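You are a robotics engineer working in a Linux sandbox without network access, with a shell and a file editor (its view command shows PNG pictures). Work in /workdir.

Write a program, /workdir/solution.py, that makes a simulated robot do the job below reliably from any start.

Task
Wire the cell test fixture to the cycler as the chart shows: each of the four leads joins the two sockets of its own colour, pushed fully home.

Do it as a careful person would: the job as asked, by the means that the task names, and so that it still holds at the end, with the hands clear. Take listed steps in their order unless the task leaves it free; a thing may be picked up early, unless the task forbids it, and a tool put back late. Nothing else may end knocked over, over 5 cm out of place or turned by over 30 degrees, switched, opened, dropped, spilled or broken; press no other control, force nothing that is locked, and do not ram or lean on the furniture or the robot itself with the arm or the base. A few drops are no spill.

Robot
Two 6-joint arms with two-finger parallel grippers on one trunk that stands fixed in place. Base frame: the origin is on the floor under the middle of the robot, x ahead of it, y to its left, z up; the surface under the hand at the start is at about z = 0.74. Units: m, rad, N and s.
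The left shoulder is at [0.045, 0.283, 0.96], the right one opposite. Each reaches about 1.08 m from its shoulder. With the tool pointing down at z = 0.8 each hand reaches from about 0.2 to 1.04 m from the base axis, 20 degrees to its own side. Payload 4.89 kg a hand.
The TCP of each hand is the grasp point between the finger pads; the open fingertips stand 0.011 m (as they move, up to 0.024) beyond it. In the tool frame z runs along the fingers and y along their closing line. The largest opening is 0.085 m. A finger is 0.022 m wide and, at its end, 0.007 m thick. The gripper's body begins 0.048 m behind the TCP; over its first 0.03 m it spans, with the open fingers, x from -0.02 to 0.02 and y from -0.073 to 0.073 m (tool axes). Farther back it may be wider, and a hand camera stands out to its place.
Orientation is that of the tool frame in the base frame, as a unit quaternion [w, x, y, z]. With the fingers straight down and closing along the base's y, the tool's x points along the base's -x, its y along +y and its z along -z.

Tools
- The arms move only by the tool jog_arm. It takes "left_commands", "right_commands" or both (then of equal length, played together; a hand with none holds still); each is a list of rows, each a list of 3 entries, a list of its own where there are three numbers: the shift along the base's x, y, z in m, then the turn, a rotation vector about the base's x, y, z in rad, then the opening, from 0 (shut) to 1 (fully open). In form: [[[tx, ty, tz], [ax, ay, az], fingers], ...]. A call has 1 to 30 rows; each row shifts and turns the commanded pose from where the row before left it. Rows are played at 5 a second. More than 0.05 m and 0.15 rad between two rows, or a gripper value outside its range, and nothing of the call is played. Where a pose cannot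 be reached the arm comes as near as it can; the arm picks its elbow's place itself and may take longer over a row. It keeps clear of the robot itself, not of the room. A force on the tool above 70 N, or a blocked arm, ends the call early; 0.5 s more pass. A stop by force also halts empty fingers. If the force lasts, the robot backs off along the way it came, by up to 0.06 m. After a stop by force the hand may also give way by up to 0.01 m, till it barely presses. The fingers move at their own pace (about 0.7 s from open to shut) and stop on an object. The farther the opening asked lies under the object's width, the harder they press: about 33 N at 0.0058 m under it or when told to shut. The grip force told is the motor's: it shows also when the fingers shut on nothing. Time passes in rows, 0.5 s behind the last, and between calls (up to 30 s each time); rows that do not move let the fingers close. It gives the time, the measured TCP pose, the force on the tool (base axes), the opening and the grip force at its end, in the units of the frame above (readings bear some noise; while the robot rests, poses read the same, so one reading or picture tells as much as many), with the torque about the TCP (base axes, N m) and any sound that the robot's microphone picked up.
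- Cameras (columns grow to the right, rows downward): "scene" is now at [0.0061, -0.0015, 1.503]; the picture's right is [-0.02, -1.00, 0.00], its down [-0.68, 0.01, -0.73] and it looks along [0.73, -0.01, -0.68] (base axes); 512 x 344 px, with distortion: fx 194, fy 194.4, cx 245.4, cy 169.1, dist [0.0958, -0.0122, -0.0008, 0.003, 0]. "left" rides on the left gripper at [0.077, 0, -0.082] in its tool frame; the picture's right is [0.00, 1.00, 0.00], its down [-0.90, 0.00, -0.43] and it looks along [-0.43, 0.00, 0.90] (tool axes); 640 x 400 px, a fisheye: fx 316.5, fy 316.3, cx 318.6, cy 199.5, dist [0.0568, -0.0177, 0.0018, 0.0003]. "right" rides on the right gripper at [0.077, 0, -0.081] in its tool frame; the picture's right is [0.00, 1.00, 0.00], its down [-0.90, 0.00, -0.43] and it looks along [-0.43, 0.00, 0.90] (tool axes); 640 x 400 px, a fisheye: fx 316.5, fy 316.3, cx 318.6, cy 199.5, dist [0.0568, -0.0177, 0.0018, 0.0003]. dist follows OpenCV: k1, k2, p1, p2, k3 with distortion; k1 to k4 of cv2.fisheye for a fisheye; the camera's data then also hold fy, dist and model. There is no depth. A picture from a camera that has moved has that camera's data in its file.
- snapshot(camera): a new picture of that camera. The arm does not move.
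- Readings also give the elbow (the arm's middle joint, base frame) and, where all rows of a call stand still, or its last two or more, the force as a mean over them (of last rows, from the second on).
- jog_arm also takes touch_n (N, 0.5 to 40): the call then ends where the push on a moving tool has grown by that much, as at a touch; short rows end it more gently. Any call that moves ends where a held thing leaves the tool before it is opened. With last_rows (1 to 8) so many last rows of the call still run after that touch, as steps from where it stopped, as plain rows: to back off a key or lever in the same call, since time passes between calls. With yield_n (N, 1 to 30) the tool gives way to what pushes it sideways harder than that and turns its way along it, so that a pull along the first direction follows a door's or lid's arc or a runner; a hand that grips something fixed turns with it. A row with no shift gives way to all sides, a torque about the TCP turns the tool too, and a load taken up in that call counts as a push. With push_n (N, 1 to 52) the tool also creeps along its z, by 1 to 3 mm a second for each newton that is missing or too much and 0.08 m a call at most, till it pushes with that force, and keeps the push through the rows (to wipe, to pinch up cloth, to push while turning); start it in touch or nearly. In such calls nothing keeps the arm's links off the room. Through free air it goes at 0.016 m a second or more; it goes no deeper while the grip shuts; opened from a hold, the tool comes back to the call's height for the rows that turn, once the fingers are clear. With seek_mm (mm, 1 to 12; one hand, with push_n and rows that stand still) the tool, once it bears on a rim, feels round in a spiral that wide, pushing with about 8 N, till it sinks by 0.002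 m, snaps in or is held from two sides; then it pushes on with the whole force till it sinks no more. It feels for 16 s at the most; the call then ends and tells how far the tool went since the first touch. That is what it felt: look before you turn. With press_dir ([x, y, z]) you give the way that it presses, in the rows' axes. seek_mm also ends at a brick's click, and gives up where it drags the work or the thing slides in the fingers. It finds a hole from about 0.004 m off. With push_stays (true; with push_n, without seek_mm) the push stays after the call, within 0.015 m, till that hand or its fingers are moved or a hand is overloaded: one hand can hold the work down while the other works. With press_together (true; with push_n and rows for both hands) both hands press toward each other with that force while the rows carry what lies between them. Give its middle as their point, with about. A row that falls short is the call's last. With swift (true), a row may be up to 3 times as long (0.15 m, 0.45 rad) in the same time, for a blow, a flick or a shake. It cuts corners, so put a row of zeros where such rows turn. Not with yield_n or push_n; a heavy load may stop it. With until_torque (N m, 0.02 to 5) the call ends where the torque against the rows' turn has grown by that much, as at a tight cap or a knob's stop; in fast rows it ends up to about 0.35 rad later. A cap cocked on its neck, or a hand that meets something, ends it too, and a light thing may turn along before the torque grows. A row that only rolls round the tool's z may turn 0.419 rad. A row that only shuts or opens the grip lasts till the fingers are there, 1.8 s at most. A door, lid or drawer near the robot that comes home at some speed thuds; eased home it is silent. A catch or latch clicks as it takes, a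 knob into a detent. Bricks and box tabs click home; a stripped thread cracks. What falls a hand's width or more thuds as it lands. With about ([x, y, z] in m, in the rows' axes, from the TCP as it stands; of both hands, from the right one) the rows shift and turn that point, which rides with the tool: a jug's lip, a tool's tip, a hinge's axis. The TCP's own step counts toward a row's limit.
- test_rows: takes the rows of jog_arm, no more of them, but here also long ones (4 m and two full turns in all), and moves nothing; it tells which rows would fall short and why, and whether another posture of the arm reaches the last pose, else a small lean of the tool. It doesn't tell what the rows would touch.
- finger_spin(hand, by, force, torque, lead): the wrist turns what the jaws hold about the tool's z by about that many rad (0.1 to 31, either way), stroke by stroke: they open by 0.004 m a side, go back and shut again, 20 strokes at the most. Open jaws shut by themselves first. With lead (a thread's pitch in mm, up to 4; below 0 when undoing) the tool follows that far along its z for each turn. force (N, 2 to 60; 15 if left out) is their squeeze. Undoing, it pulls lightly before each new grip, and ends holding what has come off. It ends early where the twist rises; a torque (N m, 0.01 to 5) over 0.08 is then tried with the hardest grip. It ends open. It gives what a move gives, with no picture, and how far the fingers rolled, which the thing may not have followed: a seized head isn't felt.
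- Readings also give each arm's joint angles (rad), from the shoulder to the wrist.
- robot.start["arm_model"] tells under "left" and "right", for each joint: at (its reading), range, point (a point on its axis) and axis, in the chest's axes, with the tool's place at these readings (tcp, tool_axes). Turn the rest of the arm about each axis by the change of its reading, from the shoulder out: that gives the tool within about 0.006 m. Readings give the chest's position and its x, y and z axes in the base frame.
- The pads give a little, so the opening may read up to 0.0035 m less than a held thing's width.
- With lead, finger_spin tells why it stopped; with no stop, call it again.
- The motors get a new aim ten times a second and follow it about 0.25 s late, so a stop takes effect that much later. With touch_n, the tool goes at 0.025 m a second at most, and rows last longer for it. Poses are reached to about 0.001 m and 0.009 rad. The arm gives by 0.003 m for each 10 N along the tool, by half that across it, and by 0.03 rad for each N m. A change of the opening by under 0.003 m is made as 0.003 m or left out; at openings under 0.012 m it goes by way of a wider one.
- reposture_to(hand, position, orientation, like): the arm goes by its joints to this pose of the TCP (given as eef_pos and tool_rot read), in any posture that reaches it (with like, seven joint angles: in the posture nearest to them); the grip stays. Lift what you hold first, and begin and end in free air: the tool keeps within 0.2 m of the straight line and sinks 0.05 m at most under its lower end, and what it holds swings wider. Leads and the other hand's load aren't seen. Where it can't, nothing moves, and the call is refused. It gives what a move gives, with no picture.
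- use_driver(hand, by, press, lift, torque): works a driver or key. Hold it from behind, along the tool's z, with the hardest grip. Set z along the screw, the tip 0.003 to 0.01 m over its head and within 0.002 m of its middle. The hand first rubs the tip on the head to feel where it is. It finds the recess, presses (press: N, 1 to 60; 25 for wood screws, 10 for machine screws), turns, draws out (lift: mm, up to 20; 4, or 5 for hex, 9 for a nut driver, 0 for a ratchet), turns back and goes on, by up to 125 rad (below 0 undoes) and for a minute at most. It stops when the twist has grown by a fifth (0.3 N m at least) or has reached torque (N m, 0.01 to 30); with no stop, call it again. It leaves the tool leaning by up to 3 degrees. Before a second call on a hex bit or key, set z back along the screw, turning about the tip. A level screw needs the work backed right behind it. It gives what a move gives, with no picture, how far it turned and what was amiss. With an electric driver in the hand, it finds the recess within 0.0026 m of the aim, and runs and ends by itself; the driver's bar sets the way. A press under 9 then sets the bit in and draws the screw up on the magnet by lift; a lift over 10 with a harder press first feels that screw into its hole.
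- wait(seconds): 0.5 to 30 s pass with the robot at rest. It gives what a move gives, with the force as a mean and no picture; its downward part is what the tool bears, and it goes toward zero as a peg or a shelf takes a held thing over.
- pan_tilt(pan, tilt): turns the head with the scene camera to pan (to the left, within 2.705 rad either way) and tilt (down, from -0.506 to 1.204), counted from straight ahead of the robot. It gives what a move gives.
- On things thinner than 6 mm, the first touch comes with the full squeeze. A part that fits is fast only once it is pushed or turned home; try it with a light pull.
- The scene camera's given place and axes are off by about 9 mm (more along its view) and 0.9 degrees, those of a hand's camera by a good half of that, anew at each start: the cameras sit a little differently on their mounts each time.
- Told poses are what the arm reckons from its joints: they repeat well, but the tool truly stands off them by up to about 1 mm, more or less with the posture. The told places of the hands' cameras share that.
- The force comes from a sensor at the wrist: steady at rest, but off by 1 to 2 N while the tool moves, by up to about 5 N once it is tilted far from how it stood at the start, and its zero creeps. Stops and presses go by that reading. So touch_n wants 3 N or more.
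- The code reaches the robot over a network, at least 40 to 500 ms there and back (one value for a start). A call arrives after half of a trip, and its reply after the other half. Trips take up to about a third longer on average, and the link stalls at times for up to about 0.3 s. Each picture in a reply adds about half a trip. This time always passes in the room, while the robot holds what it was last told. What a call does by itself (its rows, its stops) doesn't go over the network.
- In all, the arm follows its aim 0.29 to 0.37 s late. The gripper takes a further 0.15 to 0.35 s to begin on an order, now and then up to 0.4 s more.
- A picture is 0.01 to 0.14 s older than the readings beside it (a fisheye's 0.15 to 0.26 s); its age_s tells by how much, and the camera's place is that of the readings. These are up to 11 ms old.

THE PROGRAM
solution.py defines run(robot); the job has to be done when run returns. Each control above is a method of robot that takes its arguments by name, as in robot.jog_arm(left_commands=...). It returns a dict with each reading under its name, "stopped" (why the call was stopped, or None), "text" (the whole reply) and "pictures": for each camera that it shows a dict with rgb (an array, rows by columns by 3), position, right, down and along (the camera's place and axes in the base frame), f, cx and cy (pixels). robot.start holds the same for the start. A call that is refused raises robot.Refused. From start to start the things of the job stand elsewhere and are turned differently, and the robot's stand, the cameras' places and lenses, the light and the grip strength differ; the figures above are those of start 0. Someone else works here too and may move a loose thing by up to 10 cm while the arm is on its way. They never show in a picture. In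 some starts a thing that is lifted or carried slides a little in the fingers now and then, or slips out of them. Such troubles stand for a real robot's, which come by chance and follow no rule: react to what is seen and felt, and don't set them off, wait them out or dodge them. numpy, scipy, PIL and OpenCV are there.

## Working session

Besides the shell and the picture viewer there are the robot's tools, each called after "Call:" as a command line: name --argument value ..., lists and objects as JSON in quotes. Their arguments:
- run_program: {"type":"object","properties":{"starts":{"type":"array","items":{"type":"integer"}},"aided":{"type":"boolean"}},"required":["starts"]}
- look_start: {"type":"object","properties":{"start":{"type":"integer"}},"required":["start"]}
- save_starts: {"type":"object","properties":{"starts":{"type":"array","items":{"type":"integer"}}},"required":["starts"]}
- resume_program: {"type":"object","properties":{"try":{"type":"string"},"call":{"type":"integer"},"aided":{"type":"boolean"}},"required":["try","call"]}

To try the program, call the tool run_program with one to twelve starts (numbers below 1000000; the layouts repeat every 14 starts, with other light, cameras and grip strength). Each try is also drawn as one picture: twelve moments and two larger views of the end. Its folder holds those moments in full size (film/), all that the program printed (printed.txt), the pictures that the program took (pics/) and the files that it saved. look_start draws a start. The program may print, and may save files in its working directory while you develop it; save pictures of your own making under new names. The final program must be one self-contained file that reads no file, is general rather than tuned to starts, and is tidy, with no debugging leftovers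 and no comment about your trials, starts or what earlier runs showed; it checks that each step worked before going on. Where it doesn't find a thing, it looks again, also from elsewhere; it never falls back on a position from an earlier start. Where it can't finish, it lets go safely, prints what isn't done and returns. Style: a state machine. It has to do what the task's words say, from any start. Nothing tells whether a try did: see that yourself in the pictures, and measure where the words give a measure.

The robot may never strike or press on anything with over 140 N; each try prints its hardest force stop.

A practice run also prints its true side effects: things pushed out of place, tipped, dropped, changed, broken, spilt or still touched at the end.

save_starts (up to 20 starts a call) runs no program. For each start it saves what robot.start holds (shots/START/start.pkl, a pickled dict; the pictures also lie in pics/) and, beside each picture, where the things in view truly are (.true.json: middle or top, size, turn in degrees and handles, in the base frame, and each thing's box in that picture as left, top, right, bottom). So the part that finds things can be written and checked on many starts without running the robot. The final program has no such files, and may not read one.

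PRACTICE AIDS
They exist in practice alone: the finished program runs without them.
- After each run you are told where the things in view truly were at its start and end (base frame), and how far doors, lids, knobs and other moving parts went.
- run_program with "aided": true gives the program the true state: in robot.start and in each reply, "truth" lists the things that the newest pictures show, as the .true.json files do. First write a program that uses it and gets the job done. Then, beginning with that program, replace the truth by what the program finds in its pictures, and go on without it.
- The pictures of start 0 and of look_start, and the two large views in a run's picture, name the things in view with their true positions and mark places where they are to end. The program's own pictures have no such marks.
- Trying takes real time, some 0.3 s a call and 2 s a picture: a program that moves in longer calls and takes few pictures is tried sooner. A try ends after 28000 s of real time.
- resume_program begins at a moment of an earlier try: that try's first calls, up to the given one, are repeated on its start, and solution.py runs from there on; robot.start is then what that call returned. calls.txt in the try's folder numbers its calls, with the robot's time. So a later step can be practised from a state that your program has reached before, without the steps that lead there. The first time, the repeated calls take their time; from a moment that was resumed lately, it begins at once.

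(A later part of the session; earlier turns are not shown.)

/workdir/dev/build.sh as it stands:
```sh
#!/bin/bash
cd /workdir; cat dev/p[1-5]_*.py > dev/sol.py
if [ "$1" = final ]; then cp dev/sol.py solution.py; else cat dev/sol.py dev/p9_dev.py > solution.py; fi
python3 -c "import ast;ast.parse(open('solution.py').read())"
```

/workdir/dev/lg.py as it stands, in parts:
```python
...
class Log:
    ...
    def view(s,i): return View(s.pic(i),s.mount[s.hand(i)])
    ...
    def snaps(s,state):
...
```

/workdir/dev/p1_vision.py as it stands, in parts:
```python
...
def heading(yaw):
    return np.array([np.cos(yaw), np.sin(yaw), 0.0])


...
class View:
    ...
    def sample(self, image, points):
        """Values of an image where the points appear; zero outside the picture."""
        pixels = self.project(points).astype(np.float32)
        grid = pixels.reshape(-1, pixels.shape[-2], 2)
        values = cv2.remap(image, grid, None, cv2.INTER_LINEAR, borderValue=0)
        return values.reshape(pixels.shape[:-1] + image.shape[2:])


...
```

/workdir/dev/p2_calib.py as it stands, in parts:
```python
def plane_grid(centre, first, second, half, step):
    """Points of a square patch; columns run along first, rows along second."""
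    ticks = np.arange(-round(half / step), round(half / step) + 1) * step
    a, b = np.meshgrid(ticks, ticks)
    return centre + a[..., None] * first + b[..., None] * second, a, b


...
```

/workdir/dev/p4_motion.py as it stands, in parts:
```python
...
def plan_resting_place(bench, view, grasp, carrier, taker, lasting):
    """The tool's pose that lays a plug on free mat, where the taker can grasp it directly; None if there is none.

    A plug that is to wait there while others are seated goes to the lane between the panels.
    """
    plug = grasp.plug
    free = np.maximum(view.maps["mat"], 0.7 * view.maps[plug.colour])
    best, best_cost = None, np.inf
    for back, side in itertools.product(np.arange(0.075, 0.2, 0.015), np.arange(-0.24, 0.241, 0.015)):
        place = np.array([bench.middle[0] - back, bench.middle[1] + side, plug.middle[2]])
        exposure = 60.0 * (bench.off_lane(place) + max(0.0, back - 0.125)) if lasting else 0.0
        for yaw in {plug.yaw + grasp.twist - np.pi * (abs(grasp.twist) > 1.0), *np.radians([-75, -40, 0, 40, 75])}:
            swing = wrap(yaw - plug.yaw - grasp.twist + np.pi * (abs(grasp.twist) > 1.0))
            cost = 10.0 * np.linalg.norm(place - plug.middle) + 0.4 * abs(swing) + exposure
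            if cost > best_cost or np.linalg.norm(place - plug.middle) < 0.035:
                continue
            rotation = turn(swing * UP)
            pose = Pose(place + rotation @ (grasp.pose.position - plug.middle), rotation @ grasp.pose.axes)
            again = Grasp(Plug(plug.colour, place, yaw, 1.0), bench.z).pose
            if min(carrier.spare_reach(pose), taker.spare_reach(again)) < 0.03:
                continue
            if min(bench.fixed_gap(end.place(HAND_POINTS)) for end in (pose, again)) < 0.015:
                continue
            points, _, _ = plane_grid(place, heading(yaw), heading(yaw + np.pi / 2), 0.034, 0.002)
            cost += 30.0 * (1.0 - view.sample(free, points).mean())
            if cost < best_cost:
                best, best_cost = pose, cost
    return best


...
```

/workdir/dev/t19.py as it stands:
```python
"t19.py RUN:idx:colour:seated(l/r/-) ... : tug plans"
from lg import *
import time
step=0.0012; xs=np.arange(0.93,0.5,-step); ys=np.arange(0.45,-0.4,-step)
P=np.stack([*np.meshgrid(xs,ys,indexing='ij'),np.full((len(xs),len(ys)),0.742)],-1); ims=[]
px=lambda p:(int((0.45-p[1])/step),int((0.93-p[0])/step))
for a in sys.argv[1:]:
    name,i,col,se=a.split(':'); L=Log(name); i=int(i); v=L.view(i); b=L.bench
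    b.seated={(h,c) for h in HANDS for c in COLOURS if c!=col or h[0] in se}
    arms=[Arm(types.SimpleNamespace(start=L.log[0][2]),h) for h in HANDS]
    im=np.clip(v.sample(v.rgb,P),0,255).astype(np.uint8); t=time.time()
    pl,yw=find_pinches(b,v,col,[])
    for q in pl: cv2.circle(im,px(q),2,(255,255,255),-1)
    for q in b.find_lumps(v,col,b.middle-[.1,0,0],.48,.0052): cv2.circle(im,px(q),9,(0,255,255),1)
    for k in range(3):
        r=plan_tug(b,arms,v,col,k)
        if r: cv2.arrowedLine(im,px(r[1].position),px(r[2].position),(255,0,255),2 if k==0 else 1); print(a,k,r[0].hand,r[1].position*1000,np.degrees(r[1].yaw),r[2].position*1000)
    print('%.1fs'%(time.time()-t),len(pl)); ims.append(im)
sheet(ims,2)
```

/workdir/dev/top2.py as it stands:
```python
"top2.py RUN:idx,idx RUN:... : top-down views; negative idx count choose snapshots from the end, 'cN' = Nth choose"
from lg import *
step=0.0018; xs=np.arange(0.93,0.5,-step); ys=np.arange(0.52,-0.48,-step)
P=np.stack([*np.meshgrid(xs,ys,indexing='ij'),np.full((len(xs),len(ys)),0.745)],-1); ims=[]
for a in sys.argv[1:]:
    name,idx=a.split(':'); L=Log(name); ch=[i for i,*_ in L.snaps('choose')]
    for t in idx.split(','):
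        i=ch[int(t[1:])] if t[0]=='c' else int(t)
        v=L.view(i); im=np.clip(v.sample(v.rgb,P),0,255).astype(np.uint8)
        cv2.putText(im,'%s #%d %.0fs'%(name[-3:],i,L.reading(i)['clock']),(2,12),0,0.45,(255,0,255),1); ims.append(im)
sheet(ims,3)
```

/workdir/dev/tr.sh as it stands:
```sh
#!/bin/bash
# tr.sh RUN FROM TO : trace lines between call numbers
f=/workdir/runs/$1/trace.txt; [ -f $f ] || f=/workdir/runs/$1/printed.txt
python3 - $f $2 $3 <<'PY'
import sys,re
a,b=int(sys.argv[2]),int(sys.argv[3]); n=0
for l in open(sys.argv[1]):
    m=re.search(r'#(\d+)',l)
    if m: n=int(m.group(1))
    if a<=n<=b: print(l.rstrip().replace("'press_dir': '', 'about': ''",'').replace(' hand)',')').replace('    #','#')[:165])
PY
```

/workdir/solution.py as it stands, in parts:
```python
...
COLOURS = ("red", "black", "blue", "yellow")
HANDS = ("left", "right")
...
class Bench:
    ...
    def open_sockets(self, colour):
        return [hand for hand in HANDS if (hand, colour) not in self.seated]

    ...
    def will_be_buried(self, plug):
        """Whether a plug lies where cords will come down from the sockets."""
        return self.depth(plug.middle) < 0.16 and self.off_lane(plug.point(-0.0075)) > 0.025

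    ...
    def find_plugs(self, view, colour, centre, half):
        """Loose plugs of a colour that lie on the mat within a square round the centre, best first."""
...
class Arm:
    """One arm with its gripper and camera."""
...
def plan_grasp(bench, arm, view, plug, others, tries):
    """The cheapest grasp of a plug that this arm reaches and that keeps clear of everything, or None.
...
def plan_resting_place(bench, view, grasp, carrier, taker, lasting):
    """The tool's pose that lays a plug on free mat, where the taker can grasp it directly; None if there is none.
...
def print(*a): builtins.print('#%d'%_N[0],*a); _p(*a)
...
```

```bash
cd /workdir/dev && cat > t21.py <<'EOF'
from lg import *
import time
for name,i,seated,col in (('015_start288',95,{('left','red'),('right','black')},'red'),('015_start287',84,{('left','red'),('right','black')},'black'),('015_start287',84,{('left','red'),('right','black')},'red'),('015_start283',112,{('left','red'),('right','black')},'black')):
    L=Log(name); ch=[j for j,*_ in L.snaps('choose')]; i=min(ch,key=lambda j:abs(j-i)); v=L.view(i); b=L.bench; b.seated=seated
    arms={h:Arm(types.SimpleNamespace(start=L.log[0][2]),h) for h in HANDS}
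    P=[p for c in COLOURS for p in b.find_plugs(v,c,b.middle-[.1,0,0],.48)]
    p=[q for q in P if q.colour==col][0]; tg=b.open_sockets(col)[0]
    for h in HANDS:
        g=plan_grasp(b,arms[h],v,p,[q for q in P if q is not p],0)
        if g is None: print(name,col,h,'no grasp'); continue
        t=time.time(); r=plan_resting_place(b,v,g,arms[h],arms[tg],True)
        print(name,i,col,h,'buried',b.will_be_buried(p),'from',(p.middle-b.middle)[:2]*1000,round(np.degrees(p.yaw)),'to',None if r is None else ((r.position-b.middle)[:2]*1000,round(np.degrees(r.yaw))),'%.1fs'%(time.time()-t))
EOF
python3 t21.py; grep -n "xchoose" ../solution.py | head -1
```

```text
015_start288 95 red left buried True from [-102.    75.5] -108 to (array([-116.4,   10.9]), -108) 0.0s
015_start288 95 red right buried True from [-102.    75.5] -108 to (array([-118.9,    3.3]), 72) 0.1s
015_start287 94 black left buried True from [-143.5 -122.5] 98 to (array([-118.6,  -39.5]), 98) 0.0s
015_start287 94 black right buried True from [-143.5 -122.5] 98 to (array([-118.3,  -41.4]), 98) 0.0s
015_start287 94 red left buried True from [-113.   98.] -85 to (array([-121. ,   41.4]), -85) 0.0s
015_start287 94 red right buried True from [-113.   98.] -85 to (array([-121. ,   41.4]), -85) 0.0s
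015_start283 112 black left buried True from [-138.5 -166. ] 52 to (array([-127.1,  -39. ]), 52) 0.0s
015_start283 112 black right buried True from [-138.5 -166. ] 52 to (array([-127.1,  -39. ]), 52) 0.0s
```

```bash
cd /workdir/dev && python3 - <<'EOF'
p='p4_motion.py'; s=open(p).read()
old='''            points, _, _ = plane_grid(place, heading(yaw), heading(yaw + np.pi / 2), 0.034, 0.002)
            cost += 30.0 * (1.0 - view.sample(free, points).mean())
'''
new='''            points, a, b = plane_grid(place, heading(yaw), heading(yaw + np.pi / 2), 0.046, 0.002)
            covered = 1.0 - view.sample(free, points)
            cost += 30.0 * (covered[np.maximum(abs(a), abs(b)) < 0.035].mean() + covered[(a > 0) & (abs(b) < 0.009)].mean())
'''
assert old in s
s=s.replace(old,new); open(p,'w').write(s)
EOF
./build.sh && python3 t21.py | cut -c1-120
```

```text
015_start288 95 red left buried True from [-102.    75.5] -108 to (array([-116.4,   10.9]), -108) 0.0s
015_start288 95 red right buried True from [-102.    75.5] -108 to (array([-118.9,    3.3]), 72) 0.1s
015_start287 94 black left buried True from [-143.5 -122.5] 98 to (array([-118.6,  -39.5]), 98) 0.0s
015_start287 94 black right buried True from [-143.5 -122.5] 98 to (array([-118.3,  -41.4]), 98) 0.0s
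015_start287 94 red left buried True from [-113.   98.] -85 to (array([-121. ,   41.4]), -85) 0.0s
015_start287 94 red right buried True from [-113.   98.] -85 to (array([-121. ,   41.4]), -85) 0.0s
015_start283 112 black left buried True from [-138.5 -166. ] 52 to (array([-127.1,  -39. ]), 52) 0.0s
015_start283 112 black right buried True from [-138.5 -166. ] 52 to (array([-127.1,  -39. ]), 52) 0.0s
```

Call:
run_program --starts '[281,289,293,428]'

```text
start 281: the program ran to its end; ended at 1095 s after 494 calls; force stops 0; side effects: none; picture: runs/016_start281/film.png
truly, at the start (base frame, m): blue test lead middle [0.733, 0.239, 0.742]; blue banana plug middle [0.623, 0.098, 0.746], turned 149.0 degrees; blue banana plug middle [0.66, 0.076, 0.746], turned 149.0 degrees; red test lead middle [0.693, 0.345, 0.744]; red banana plug middle [0.763, 0.181, 0.747], turned -149.0 degrees; red banana plug middle [0.802, 0.203, 0.747], turned -151.0 degrees; yellow test lead middle [0.589, -0.209, 0.741]; yellow banana plug middle [0.607, -0.031, 0.746], turned -13.0 degrees; yellow banana plug middle [0.65, -0.04, 0.746], turned -13.0 degrees; black test lead middle [0.779, -0.24, 0.743]; black banana plug middle [0.711, -0.089, 0.746], turned 37.0 degrees; black banana plug middle [0.746, -0.063, 0.746], turned 37.0 degrees
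truly, at the end (base frame, m): blue test lead middle [0.677, 0.014, 0.756]; blue banana plug middle [0.832, -0.13, 0.786], turned -90.0 degrees; blue banana plug middle [0.832, 0.13, 0.786], turned -90.0 degrees; red test lead middle [0.674, 0.103, 0.754]; red banana plug middle [0.832, -0.03, 0.786], turned -90.0 degrees; red banana plug middle [0.832, 0.23, 0.786], turned -90.0 degrees; yellow test lead middle [0.687, 0.089, 0.758]; yellow banana plug middle [0.832, 0.28, 0.786], turned -90.0 degrees; yellow banana plug middle [0.832, -0.08, 0.786], turned -90.0 degrees; black test lead middle [0.689, 0.009, 0.759]; black banana plug middle [0.832, 0.18, 0.786], turned -90.0 degrees; black banana plug middle [0.832, -0.18, 0.786], turned -90.0 degrees
#256 red lead: no plug of it lies free, so it is drawn by its cord
#277 red lead: no plug of it lies free, so it is drawn by its cord
#298 red lead: no plug of it lies free, so it is drawn by its cord
#319 red lead: no plug of it lies free, so it is drawn by its cord
#340 red lead: no plug of it lies free, so it is drawn by its cord
#402 black plug: it is not in its socket on the left
#409 black plug: the fingers met something above the bench
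#416 black plug: the fingers met something above the bench
#423 black plug: the fingers met something above the bench
#434 black lead: no plug of it lies free, so it is drawn by its cord
#494 All four leads are plugged in and pushed home.
{'take': 15, 'relay': 3, 'aim': 9, 'withdraw': 0, 'reseat': 10, 'tug': 6} seeks 0

start 289: the program ran to its end; ended at 1251 s after 540 calls; force stops 0; side effects: none; picture: runs/016_start289/film.png
truly, at the start (base frame, m): blue test lead middle [0.61, 0.328, 0.71]; blue banana plug middle [0.684, 0.178, 0.746], turned -147.0 degrees; blue banana plug middle [0.721, 0.203, 0.746], turned -144.0 degrees; red test lead middle [0.85, 0.224, 0.743]; red banana plug middle [0.836, 0.062, 0.746], turned 158.0 degrees; red banana plug middle [0.877, 0.046, 0.746], turned 158.0 degrees; yellow test lead middle [0.684, -0.232, 0.742]; yellow banana plug middle [0.655, -0.055, 0.746], turned 2.0 degrees; yellow banana plug middle [0.699, -0.054, 0.746], turned 2.0 degrees; black test lead middle [0.833, -0.211, 0.743]; black banana plug middle [0.801, -0.048, 0.746], turned 22.0 degrees; black banana plug middle [0.841, -0.031, 0.746], turned 22.0 degrees
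truly, at the end (base frame, m): blue test lead middle [0.733, 0.017, 0.758]; blue banana plug middle [0.882, 0.13, 0.786], turned -90.0 degrees; red test lead middle [0.727, 0.091, 0.756]; red banana plug middle [0.882, -0.03, 0.786], turned -90.0 degrees; red banana plug middle [0.882, 0.23, 0.786], turned -90.0 degrees; yellow test lead middle [0.738, 0.089, 0.756]; yellow banana plug middle [0.882, 0.28, 0.786], turned -90.0 degrees; yellow banana plug middle [0.882, -0.08, 0.786], turned -90.0 degrees; black test lead middle [0.754, -0.01, 0.76]; black banana plug middle [0.882, 0.18, 0.786], turned -90.0 degrees
#119 black plug: it is not where it was seen
#160 black plug: it is not where it was seen
#205 black plug: the fingers shut to 0.0 mm
#219 black plug: the fingers shut to 26.0 mm
#229 black plug: the fingers shut to 0.0 mm
#239 black plug: the fingers shut to 0.0 mm
#251 black lead: no plug of it lies free, so it is drawn by its cord
#272 black plug: the fingers shut to 0.0 mm
#282 black plug: the fingers shut to 0.0 mm
#360 yellow plug: the fingers shut to 0.0 mm
#400 yellow plug: the carry ended early
#540 All four leads are plugged in and pushed home.
{'take': 23, 'relay': 7, 'aim': 8, 'withdraw': 0, 'reseat': 16, 'tug': 1} seeks 2

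start 293: the program ran to its end; ended at 903 s after 433 calls; force stops 0; side effects: none; picture: runs/016_start293/film.png
truly, at the start (base frame, m): blue test lead middle [0.588, 0.284, 0.741]; blue banana plug middle [0.608, 0.107, 0.746], turned -167.0 degrees; blue banana plug middle [0.65, 0.117, 0.746], turned -167.0 degrees; red test lead middle [0.758, 0.192, 0.743]; red banana plug middle [0.674, 0.034, 0.746], turned 159.0 degrees; red banana plug middle [0.715, 0.019, 0.746], turned 159.0 degrees; yellow test lead middle [0.648, -0.332, 0.742]; yellow banana plug middle [0.603, -0.159, 0.746], turned 8.0 degrees; yellow banana plug middle [0.646, -0.153, 0.746], turned 5.0 degrees; black test lead middle [0.677, -0.308, 0.744]; black banana plug middle [0.757, -0.149, 0.746], turned -33.0 degrees; black banana plug middle [0.794, -0.173, 0.746], turned -33.0 degrees
truly, at the end (base frame, m): blue test lead middle [0.693, -0.034, 0.763]; blue banana plug middle [0.832, 0.08, 0.786], turned -90.0 degrees; red test lead middle [0.671, 0.054, 0.755]; red banana plug middle [0.832, -0.08, 0.786], turned -90.0 degrees; red banana plug middle [0.832, 0.18, 0.786], turned -90.0 degrees; yellow test lead middle [0.687, 0.046, 0.757]; yellow banana plug middle [0.832, 0.23, 0.786], turned -90.0 degrees; yellow banana plug middle [0.832, -0.13, 0.786], turned -90.0 degrees; black test lead middle [0.686, -0.051, 0.758]; black banana plug middle [0.832, 0.13, 0.786], turned -90.0 degrees
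#234 red plug: the carry ended early
#272 black lead: no plug of it lies free, so it is drawn by its cord
#293 black lead: no plug of it lies free, so it is drawn by its cord
#314 black lead: no plug of it lies free, so it is drawn by its cord
#333 black plug: the fingers shut to 0.8 mm
#345 black lead: no plug of it lies free, so it is drawn by its cord
#369 black plug: the carry ended early
#433 All four leads are plugged in and pushed home.
{'take': 13, 'relay': 2, 'aim': 9, 'withdraw': 0, 'reseat': 11, 'tug': 4} seeks 3

start 428: the program ran to its end; ended at 786 s after 359 calls; force stops 0; side effects: none; picture: runs/016_start428/film.png
truly, at the start (base frame, m): blue test lead middle [0.562, 0.328, 0.712]; blue banana plug middle [0.611, 0.168, 0.746], turned -159.0 degrees; blue banana plug middle [0.652, 0.184, 0.746], turned -157.0 degrees; red test lead middle [0.779, 0.309, 0.743]; red banana plug middle [0.74, 0.146, 0.746], turned 157.0 degrees; red banana plug middle [0.78, 0.129, 0.746], turned 157.0 degrees; yellow test lead middle [0.629, -0.164, 0.742]; yellow banana plug middle [0.606, 0.014, 0.746], turned 0.0 degrees; yellow banana plug middle [0.65, 0.014, 0.746], turned 0.0 degrees; black test lead middle [0.797, -0.264, 0.743]; black banana plug middle [0.76, -0.09, 0.746], turned 5.0 degrees; black banana plug middle [0.804, -0.086, 0.746], turned 5.0 degrees
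truly, at the end (base frame, m): blue test lead middle [0.674, 0.046, 0.758]; blue banana plug middle [0.832, -0.08, 0.786], turned -90.0 degrees; blue banana plug middle [0.832, 0.18, 0.786], turned -90.0 degrees; red test lead middle [0.674, 0.151, 0.757]; red banana plug middle [0.832, 0.02, 0.786], turned -90.0 degrees; red banana plug middle [0.832, 0.28, 0.786], turned -90.0 degrees; yellow test lead middle [0.7, 0.149, 0.757]; yellow banana plug middle [0.832, 0.33, 0.786], turned -90.0 degrees; yellow banana plug middle [0.832, -0.03, 0.786], turned -90.0 degrees; black test lead middle [0.689, 0.055, 0.758]; black banana plug middle [0.832, 0.23, 0.786], turned -90.0 degrees; black banana plug middle [0.832, -0.13, 0.786], turned -90.0 degrees
#286 black plug: the fingers shut to 0.0 mm
#298 black lead: no plug of it lies free, so it is drawn by its cord
#359 All four leads are plugged in and pushed home.
{'take': 13, 'relay': 4, 'aim': 9, 'withdraw': 0, 'reseat': 9, 'tug': 1} seeks 2
```

```bash
cd /workdir/dev; cp sol.py sol_v016.py; grep -E "^\s+\[choose.*at|plug:|lead:" ../runs/016_start281/trace.txt | cut -c1-150; python3 top2.py 016_start281:c2,c4,c6,c7,c8,c9,c11,c14,c17,c20,c23,c24
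```

```text
  [choose #30] red left->left at [803.8 203.5] yaw -62 sc 1.09 | along -8 twist 30 tilt 11 lean 0 cost 1.2 clut 0 land 0 retreat 0
  [choose #57] red left->right CLEAR at [765.3 180. ] yaw -58 sc 1.06 | along -8 twist 10 tilt 11 lean 0 cost 0.4 clut 0 land 0 retreat 0
  [choose #70] black right->right at [747.8 -63.5] yaw 128 sc 0.97 | along -8 twist 0 tilt 11 lean 0 cost 0.0 clut 0 land 0 retreat 0
  [choose #98] black right->left CLEAR at [713.3 -93. ] yaw 122 sc 1.00 | along -8 twist 0 tilt 11 lean 0 cost 0.0 clut 0 land 0 retreat 0
  [choose #111] blue left->left at [661.3  76. ] yaw -120 sc 1.12 | along -8 twist 0 tilt 11 lean 0 cost 0.0 clut 0 land 0 retreat 0
  [choose #139] yellow right->right at [650.3 -39.5] yaw 77 sc 0.98 | along -8 twist 0 tilt 11 lean 0 cost 0.0 clut 0 land 0 retreat 0
  [choose #165] yellow left->left at [622.3 -35.5] yaw -5 sc 0.98 | along -8 twist 0 tilt 11 lean 0 cost 0.0 clut 0 land 0 retreat 0
  [choose #193] blue right->right at [622.8  98. ] yaw -120 sc 1.12 | along -8 twist 0 tilt 11 lean 0 cost 0.0 clut 0 land 0 retreat 0
  [choose #221] black left->left at [730.8   7.5] yaw 73 sc 1.04 | along -8 twist 0 tilt 11 lean 0 cost 0.0 clut 0 land 0 retreat 0
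red lead: no plug of it lies free, so it is drawn by its cord
red lead: no plug of it lies free, so it is drawn by its cord
red lead: no plug of it lies free, so it is drawn by its cord
red lead: no plug of it lies free, so it is drawn by its cord
red lead: no plug of it lies free, so it is drawn by its cord
  [choose #353] red left->right at [794.8 163.5] yaw -13 sc 1.08 | along -19 twist 0 tilt 11 lean 0 cost 4.7 clut 0 land 0 retreat 35
  [choose #366] red right->right at [754.3  71. ] yaw -27 sc 1.07 | along -8 twist 0 tilt 11 lean 0 cost 3.0 clut 1 land 30 retreat 0
black plug: it is not in its socket on the left
  [choose #405] black left->left at [764.8 255. ] yaw 66 sc 0.71 | along -8 twist -20 tilt 18 lean 0 cost 4.2 clut 1 land -20 retreat 35
black plug: the fingers met something above the bench
  [choose #412] black left->left at [771.3 253.5] yaw 63 sc 0.95 | along -8 twist -30 tilt 18 lean 0 cost 4.6 clut 1 land -10 retreat 35
black plug: the fingers met something above the bench
  [choose #419] black left->left at [778.8 253. ] yaw 62 sc 0.88 | along -8 twist 0 tilt 11 lean -16 cost 8.7 clut 1 land 10 retreat 35
black plug: the fingers met something above the bench
black lead: no plug of it lies free, so it is drawn by its cord
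  [choose #447] black left->left at [759.3 184.5] yaw 62 sc 1.00 | along -8 twist 0 tilt 11 lean 0 cost 0.0 clut 0 land 0 retreat 35
```

View /workdir/view/a.png

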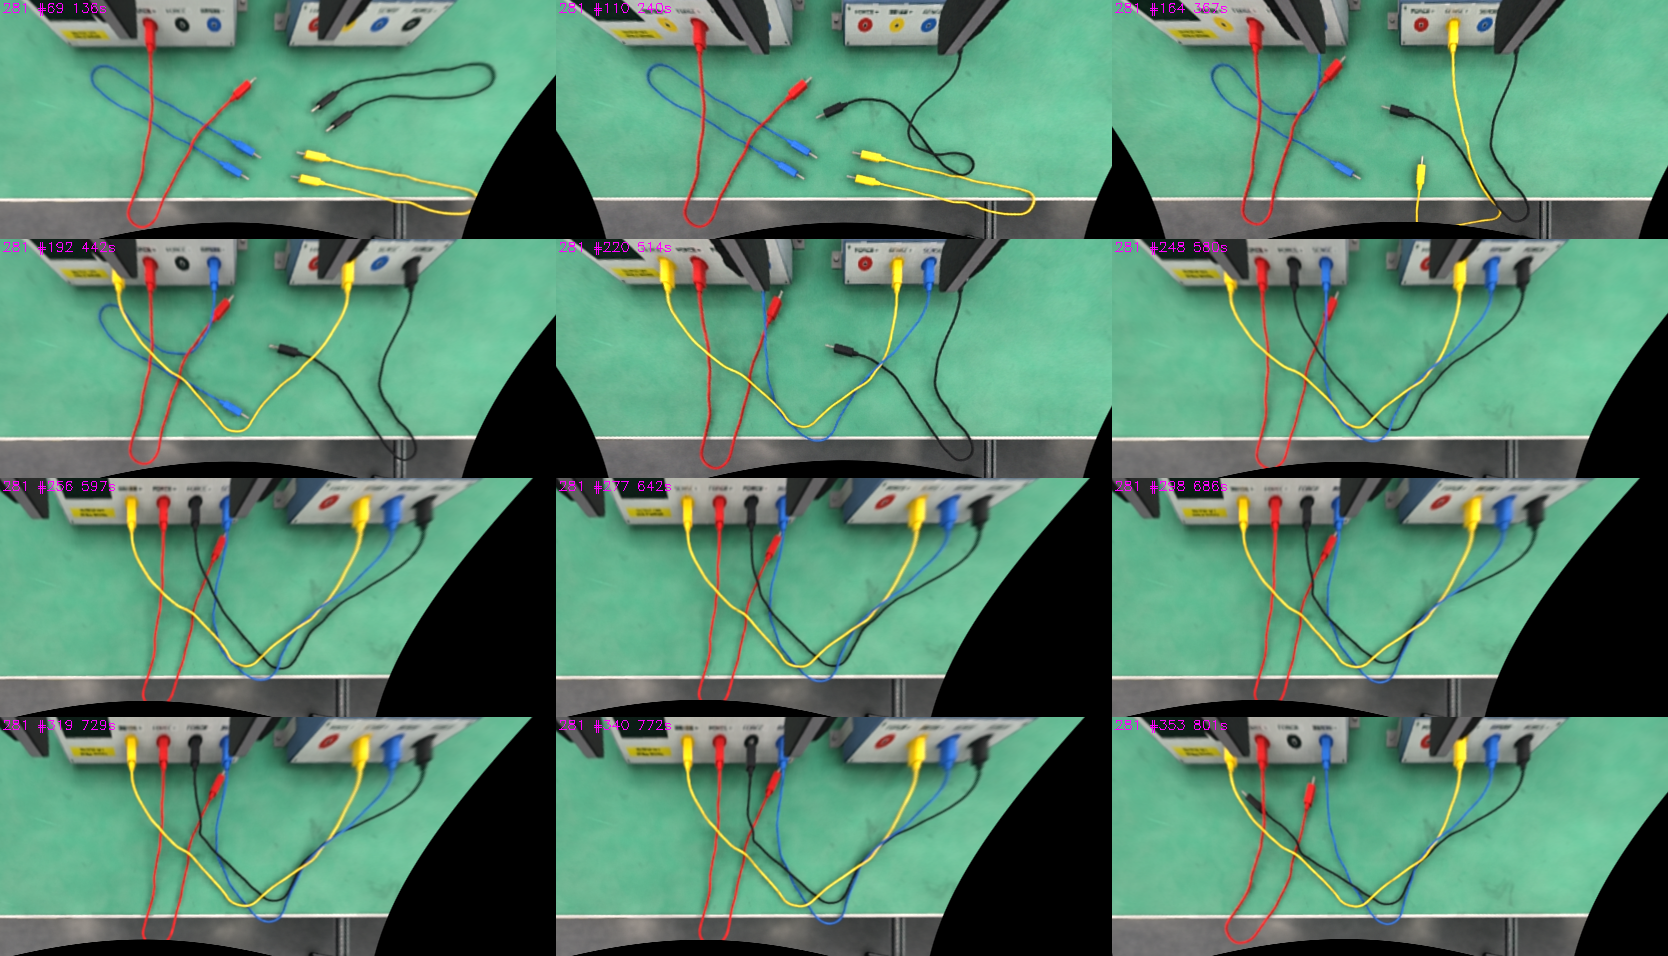

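```bash
cd /workdir/dev && ./tr.sh 016_start281 256 365 | grep -v "choose\|approach\|no plug"; python3 t19.py 016_start281:259:red:l 016_start281:280:red:l
```

```text
#262 610s l touch=4 [0.7158, 0.166, 0.7677] [0.2, -0.7, 2.5] 0.0276 row 9 (left): touch
#265 618s l touch=8 [0.6948, 0.1917, 0.7774] [-1.4, -1.1, 1.2] 0.0
  [tug #266]
#283 655s l touch=4 [0.7197, 0.1693, 0.7676] [0.1, -1.1, 2.0] 0.028 row 8 (left): touch
#286 662s l touch=8 [0.7018, 0.1923, 0.8062] [1.9, -0.9, 0.4] 0.0028 row 10 (left): touch
  [tug #287]
#304 698s l touch=4 [0.7113, 0.1738, 0.7674] [0.3, -0.8, 1.7] 0.0284 row 9 (left): touch
#307 705s l touch=8 [0.6994, 0.1998, 0.8064] [2.8, -1.4, 0.0] 0.0028 row 10 (left): touch
  [tug #308]
#325 742s l touch=4 [0.7411, 0.1622, 0.7697] [0.6, -1.0, 2.9] 0.0284 row 8 (left): touch
#328 749s l touch=8 [0.7224, 0.1762, 0.8088] [-1.2, -0.4, 0.4] 0.0004 row 9 (left): touch
  [tug #329]
#346 786s l touch=4 [0.7231, 0.1698, 0.7637] [-0.6, -0.8, 1.3] 0.0276 row 10 (left): touch
#349 794s l touch=8 [0.6947, 0.1996, 0.7776] [-1.2, -0.8, 0.3] 0.0036
  [tug #350]
#357 810s l touch=4 [0.7713, 0.169, 0.7652] [-1.3, -0.2, 1.8] 0.028 row 9 (left): touch
  [take #359] grip [-18.8  -0.   23.9] tilt 11.0 gap 12.7
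#360 822s l touch=9 [0.7323, 0.0848, 0.7829] [-0.4, -1.3, 0.1] 0.0127
  [relay #360]
#361 824s l touch=4 [0.7326, 0.0847, 0.7661] [-1.3, -0.7, 1.4] 0.0127 row 6 (left): touch
  [set_down #362]
016_start281:259:red:l 0 left [714.8 165.  765. ] -24.000000000000046 [694.8 191.7 765. ]
016_start281:259:red:l 1 left [714.8 165.  765. ] -24.000000000000046 [694.8 191.7 765. ]
016_start281:259:red:l 2 left [714.8 165.  765. ] -24.000000000000046 [694.8 191.7 765. ]
4.3s 28
016_start281:280:red:l 0 left [718.8 169.  765. ] -24.000000000000046 [694.8 197.6 765. ]
016_start281:280:red:l 1 left [718.8 169.  765. ] -24.000000000000046 [694.8 197.6 765. ]
016_start281:280:red:l 2 left [710.8 172.  765. ] -24.000000000000046 [694.8 200.3 765. ]
4.2s 27
```

View /workdir/view/a.png

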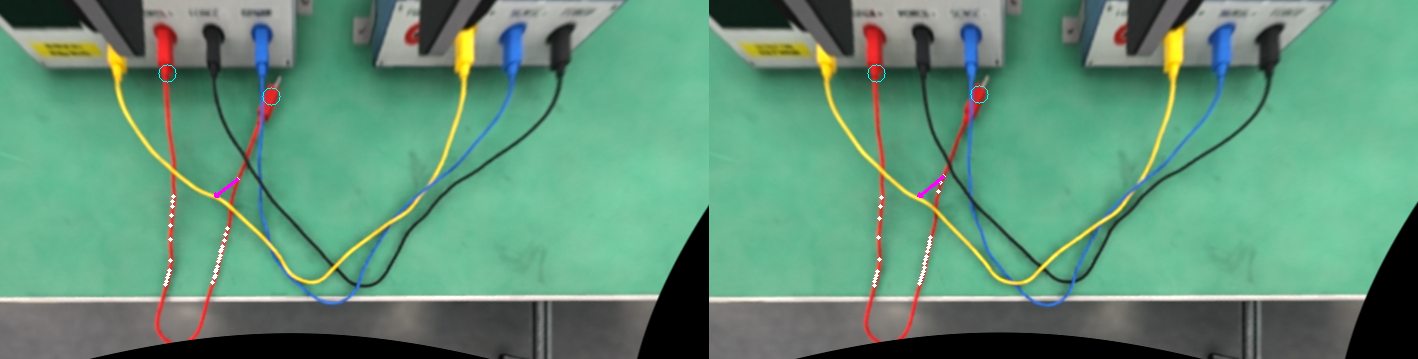

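```bash
cd /workdir/dev && grep -E "^\s+\[choose.*at|plug:|lead:" ../runs/016_start289/trace.txt | cut -c1-150; ./tr.sh 016_start289 196 232 | grep -v "choose"; python3 top2.py 016_start289:c0,c2,c3,c4,c5,c6,c7,c8,c9,c10,c11,c12,c16,c17,c18
```

```text
  [choose #30] red left->left at [876.5  44.6] yaw -112 sc 1.11 | along -8 twist 20 tilt 11 lean 8 cost 5.7 clut 0 land 0 retreat 0
  [choose #57] black left->right at [841.5 -32.4] yaw 113 sc 1.00 | along -8 twist 0 tilt 6 lean -16 cost 5.9 clut 0 land 0 retreat 0
  [choose #76] black right->right at [770.5  17.1] yaw 130 sc 1.01 | along -8 twist 0 tilt 11 lean 0 cost 3.0 clut 1 land 20 retreat 0
  [choose #89] blue left->left at [720.5 203.1] yaw -55 sc 1.13 | along -8 twist 0 tilt 11 lean 0 cost 0.0 clut 0 land 0 retreat 0
  [choose #117] black left->right at [736.5 -17.4] yaw 128 sc 0.89 | along -19 twist 0 tilt 11 lean 0 cost 4.7 clut 0 land 0 retreat 0
black plug: it is not where it was seen
  [choose #122] black left->right at [721.5  15.1] yaw 133 sc 1.05 | along 4 twist 0 tilt 11 lean 0 cost 4.7 clut 0 land 0 retreat 0
  [choose #134] black left->right at [747.5  50.1] yaw 132 sc 1.04 | along 4 twist 0 tilt 11 lean 0 cost 4.7 clut 0 land 0 retreat 0
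  [choose #146] black left->right at [779.   79.1] yaw 130 sc 1.04 | along 4 twist 0 tilt 11 lean 0 cost 4.7 clut 0 land 0 retreat 0
  [choose #158] black left->right at [765.   35.6] yaw 122 sc 0.77 | along 4 twist 160 tilt 11 lean -16 cost 11.2 clut 1 land 40 retreat 0
black plug: it is not where it was seen
  [choose #164] yellow right->right at [698.5 -53.9] yaw 92 sc 0.98 | along -8 twist 0 tilt 11 lean 0 cost 0.0 clut 0 land 0 retreat 0
  [choose #199] black right->right at [745.   32.6] yaw 138 sc 0.91 | along 4 twist -180 tilt 11 lean 16 cost 10.4 clut 1 land 20 retreat 0
black plug: the fingers shut to 0.0 mm
  [choose #210] black left->right at [769.5  40.1] yaw 118 sc 0.80 | along -8 twist 150 tilt 18 lean -16 cost 11.3 clut 1 land 40 retreat 0
black plug: the fingers shut to 26.0 mm
  [choose #223] black left->right at [739.   42.1] yaw 140 sc 0.87 | along 4 twist -180 tilt 18 lean 16 cost 10.7 clut 1 land 20 retreat 0
black plug: the fingers shut to 0.0 mm
  [choose #233] black left->right at [773.5  53.1] yaw 118 sc 1.01 | along 4 twist -180 tilt 11 lean -16 cost 10.4 clut 1 land 50 retreat 0
black plug: the fingers shut to 0.0 mm
black lead: no plug of it lies free, so it is drawn by its cord
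  [choose #266] black left->right at [759.   -3.9] yaw 122 sc 0.82 | along -8 twist 150 tilt 18 lean -16 cost 11.3 clut 1 land 60 retreat 35
black plug: the fingers shut to 0.0 mm
  [choose #276] black left->right at [757.   -5.9] yaw 125 sc 0.81 | along 4 twist 150 tilt 18 lean -16 cost 12.0 clut 1 land 40 retreat 0
black plug: the fingers shut to 0.0 mm
  [choose #287] black right->right at [731.   -6.9] yaw 142 sc 0.95 | along 4 twist 30 tilt 11 lean 0 cost 8.9 clut 1 land 40 retreat 0
  [choose #299] black right->right at [808.5  34.6] yaw 107 sc 1.04 | along -8 twist -10 tilt 11 lean 0 cost 3.4 clut 1 land -20 retreat 0
  [choose #328] blue right->right at [681.  170.1] yaw -5 sc 1.11 | along -8 twist 0 tilt 11 lean 0 cost 0.0 clut 0 land 0 retreat 0
  [choose #354] yellow right->left at [654.  -55.4] yaw 92 sc 0.90 | along -8 twist 0 tilt 18 lean -16 cost 9.0 clut 1 land 60 retreat 35
yellow plug: the fingers shut to 0.0 mm
  [choose #365] black left->left at [683.5 -69.9] yaw 128 sc 1.01 | along -8 twist 0 tilt 18 lean 0 cost 3.4 clut 1 land -20 retreat 0
  [choose #392] yellow left->left at [710.5   6.6] yaw 87 sc 0.89 | along -8 twist 0 tilt 11 lean 0 cost 3.0 clut 1 land 40 retreat 35
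yellow plug: the carry ended early
  [choose #406] yellow left->left at [680.5  -7.9] yaw 47 sc 0.97 | along -8 twist 0 tilt 11 lean 0 cost 3.0 clut 1 land 50 retreat 35
  [choose #434] red left->right at [834.   69.6] yaw -103 sc 1.09 | along -8 twist -10 tilt 6 lean 0 cost 0.7 clut 0 land 0 retreat 0
  [choose #447] red right->right at [788.   35.1] yaw -78 sc 1.07 | along -8 twist 0 tilt 11 lean 0 cost 0.0 clut 0 land 0 retreat 0
  [check #196] yellow right out -0.9
  [approach #201] black right->right at [745.   32.1] yaw 138 sc 0.91 | along 4 twist -180 tilt 11 lean 16 cost 10.4 clut 1 land 20 retreat 0
#203 485s r touch=4 [0.7186, 0.0455, 0.7693] [0.7, 0.5, 1.1] 0.0279
#204 487s r touch=6 [0.7329, 0.0323, 0.7741] [0.6, 0.6, -0.2] 0.0279
#205 489s r  [0.7325, 0.0322, 0.7759] [0.5, 0.3, 0.8] 0.0 row 1 (right): the held thing left the tool
black plug: the fingers shut to 0.0 mm
  [take #206] grip [-7.5  0.  22. ] tilt 11.0 gap 27.9
  [approach #215] black left->right at [752.   40.6] yaw 132 sc 0.92 | along -8 twist 0 tilt 11 lean 0 cost 3.0 clut 1 land -40 retreat 35
#217 521s l touch=4 [0.7864, 0.002, 0.766] [0.5, 0.1, 0.8] 0.0279 row 9 (left): touch
#218 524s l touch=6 [0.7599, 0.0317, 0.7705] [0.2, 0.2, -0.6] 0.0279
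black plug: the fingers shut to 26.0 mm
  [take #220] grip [-7.5  0.  22. ] tilt 11.0 gap 27.6
  [approach #225] black left->right at [739.   41.6] yaw 138 sc 0.85 | along 4 twist -180 tilt 18 lean 16 cost 10.7 clut 1 land 20 retreat 0
#227 549s l touch=4 [0.7095, 0.0576, 0.7708] [0.3, 0.3, 0.3] 0.0276 row 9 (left): touch
#228 551s l touch=6 [0.7243, 0.0451, 0.7758] [0.0, 0.4, -0.5] 0.0276
black plug: the fingers shut to 0.0 mm
  [take #230] grip [-7.5  0.  22. ] tilt 11.0 gap 27.9
```

View /workdir/view/a.png

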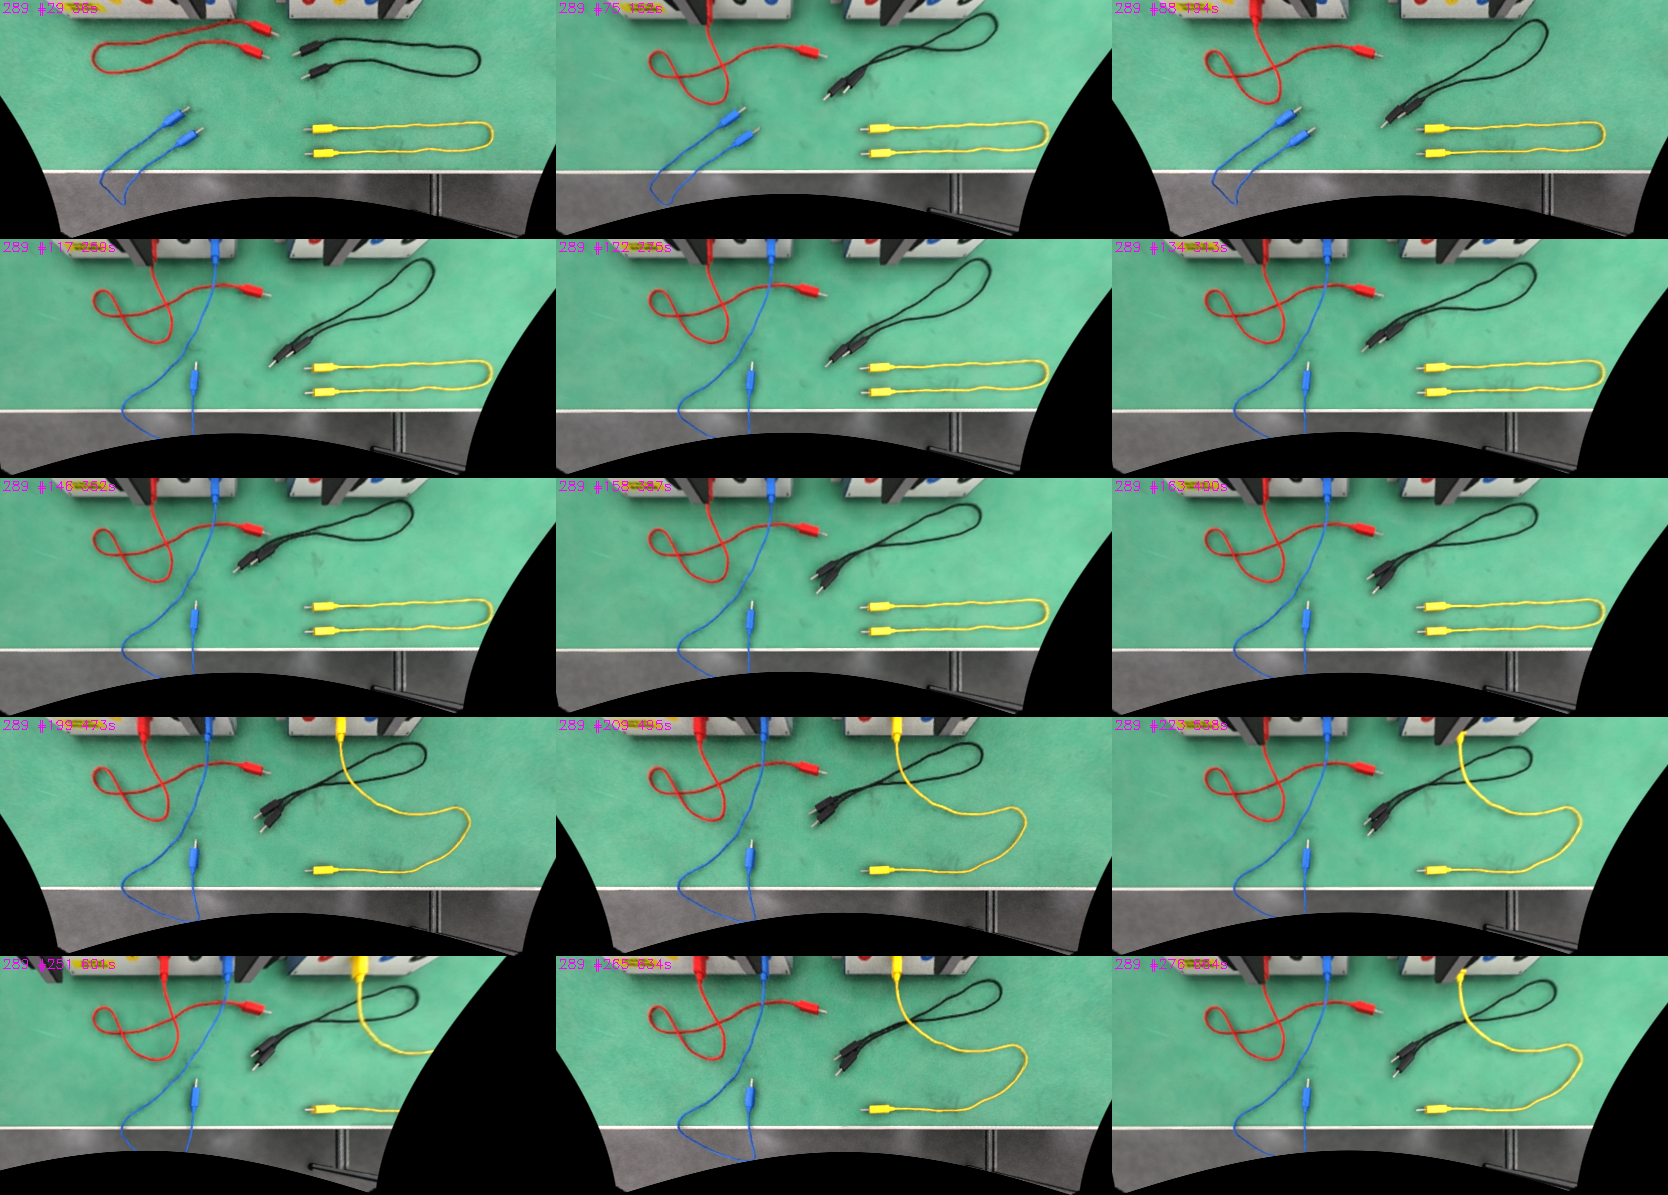

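```bash
cd /workdir/dev && for r in 293 428; do grep -E "^\s+\[choose.*at|plug:|lead:" ../runs/016_start$r/trace.txt | cut -c1-150; done; python3 top2.py 016_start293:c2,c3,c4,c5,c6,c7,c8,c9,c10 016_start428:c2,c3,c4,c5,c6,c7,c8,c9,c10
```

```text
  [choose #29] black right->right at [ 795.3 -173. ] yaw 55 sc 1.01 | along -8 twist -10 tilt 18 lean 0 cost 0.8 clut 0 land 0 retreat 0
  [choose #57] black right->left CLEAR at [ 758.3 -149. ] yaw 57 sc 1.04 | along -8 twist 0 tilt 11 lean 0 cost 0.0 clut 0 land 0 retreat 0
  [choose #70] red left->left at [716.8  18.5] yaw -112 sc 1.12 | along -8 twist 0 tilt 11 lean 0 cost 3.0 clut 1 land 20 retreat 0
  [choose #106] red left->right CLEAR at [688.8  69.5] yaw -107 sc 1.11 | along -8 twist 0 tilt 11 lean 0 cost 0.0 clut 0 land 0 retreat 0
  [choose #118] blue left->left at [651.3 116.5] yaw -77 sc 1.11 | along -8 twist 0 tilt 11 lean 0 cost 0.0 clut 0 land 0 retreat 0
  [choose #146] yellow right->right at [ 647.3 -154. ] yaw 95 sc 0.95 | along -8 twist 0 tilt 11 lean 0 cost 0.0 clut 0 land 0 retreat 0
  [choose #173] blue right->right at [608.8 106.5] yaw -73 sc 1.12 | along -8 twist 0 tilt 11 lean 0 cost 0.0 clut 0 land 0 retreat 0
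  [choose #200] yellow left->left at [ 604.3 -158. ] yaw 95 sc 1.01 | along -8 twist 0 tilt 11 lean 0 cost 3.0 clut 1 land 10 retreat 0
  [choose #227] red right->right at [791.3  10.5] yaw -48 sc 1.09 | along -8 twist 0 tilt 11 lean 0 cost 0.0 clut 0 land 0 retreat 0
red plug: the carry ended early
  [choose #238] red right->right at [795.8   8. ] yaw -43 sc 1.08 | along -8 twist 0 tilt 11 lean 0 cost 0.0 clut 0 land 0 retreat 0
black lead: no plug of it lies free, so it is drawn by its cord
black lead: no plug of it lies free, so it is drawn by its cord
black lead: no plug of it lies free, so it is drawn by its cord
  [choose #327] black right->left at [ 807.3 -161. ] yaw 8 sc 1.01 | along -19 twist -20 tilt 18 lean 8 cost 9.7 clut 1 land 0 retreat 35
black plug: the fingers shut to 0.8 mm
black lead: no plug of it lies free, so it is drawn by its cord
  [choose #359] black left->left at [ 792.8 -166.5] yaw -2 sc 1.05 | along -8 twist 0 tilt 18 lean 0 cost 3.4 clut 1 land -30 retreat 35
black plug: the carry ended early
  [choose #375] black left->left at [777.3 -24.5] yaw 30 sc 0.97 | along -8 twist 0 tilt 11 lean 0 cost 0.0 clut 0 land 0 retreat 0
  [choose #29] black right->right at [804.8 -87.4] yaw 95 sc 1.01 | along -8 twist -20 tilt 18 lean -16 cost 6.9 clut 0 land 0 retreat 0
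  [choose #41] red right->left at [781.3 129.1] yaw -113 sc 1.11 | along -8 twist -180 tilt 11 lean 0 cost 5.0 clut 0 land 0 retreat 0
  [choose #54] red left->left at [755.3  69.1] yaw -113 sc 1.10 | along -8 twist 0 tilt 11 lean 0 cost 0.0 clut 0 land 0 retreat 0
  [choose #82] black right->right at [741.8 -22.4] yaw 107 sc 0.99 | along -8 twist 0 tilt 11 lean 0 cost 3.0 clut 1 land 10 retreat 0
  [choose #111] black right->left CLEAR at [766.3 -38.4] yaw 86 sc 0.98 | along -8 twist 0 tilt 11 lean 0 cost 0.0 clut 0 land 0 retreat 0
  [choose #124] blue left->left at [651.8 183.6] yaw -67 sc 1.12 | along -8 twist 0 tilt 11 lean 0 cost 0.0 clut 0 land 0 retreat 0
  [choose #153] yellow right->right at [650.3  14.6] yaw 88 sc 0.94 | along -8 twist 0 tilt 11 lean 0 cost 0.0 clut 0 land 0 retreat 0
  [choose #181] yellow left->left at [606.8  14.1] yaw 92 sc 0.98 | along -8 twist 0 tilt 11 lean 0 cost 0.0 clut 0 land 0 retreat 0
  [choose #209] blue right->right at [621.3 174.1] yaw 3 sc 1.10 | along -8 twist 0 tilt 11 lean 0 cost 0.0 clut 0 land 0 retreat 0
  [choose #237] red left->right at [768.8 194.1] yaw -102 sc 0.98 | along -8 twist 10 tilt 11 lean 0 cost 3.4 clut 1 land 60 retreat 0
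  [choose #250] red right->right at [667.3 211.1] yaw -62 sc 1.07 | along -8 twist 0 tilt 11 lean 0 cost 0.0 clut 0 land 0 retreat 0
  [choose #280] black right->left at [871.8  80.6] yaw -18 sc 0.94 | along -19 twist -30 tilt 11 lean 16 cost 7.6 clut 0 land 0 retreat 35
black plug: the fingers shut to 0.0 mm
black lead: no plug of it lies free, so it is drawn by its cord
  [choose #312] black left->left at [809.8 115.6] yaw -10 sc 1.03 | along -8 twist 0 tilt 11 lean 0 cost 0.0 clut 0 land 0 retreat 0
```

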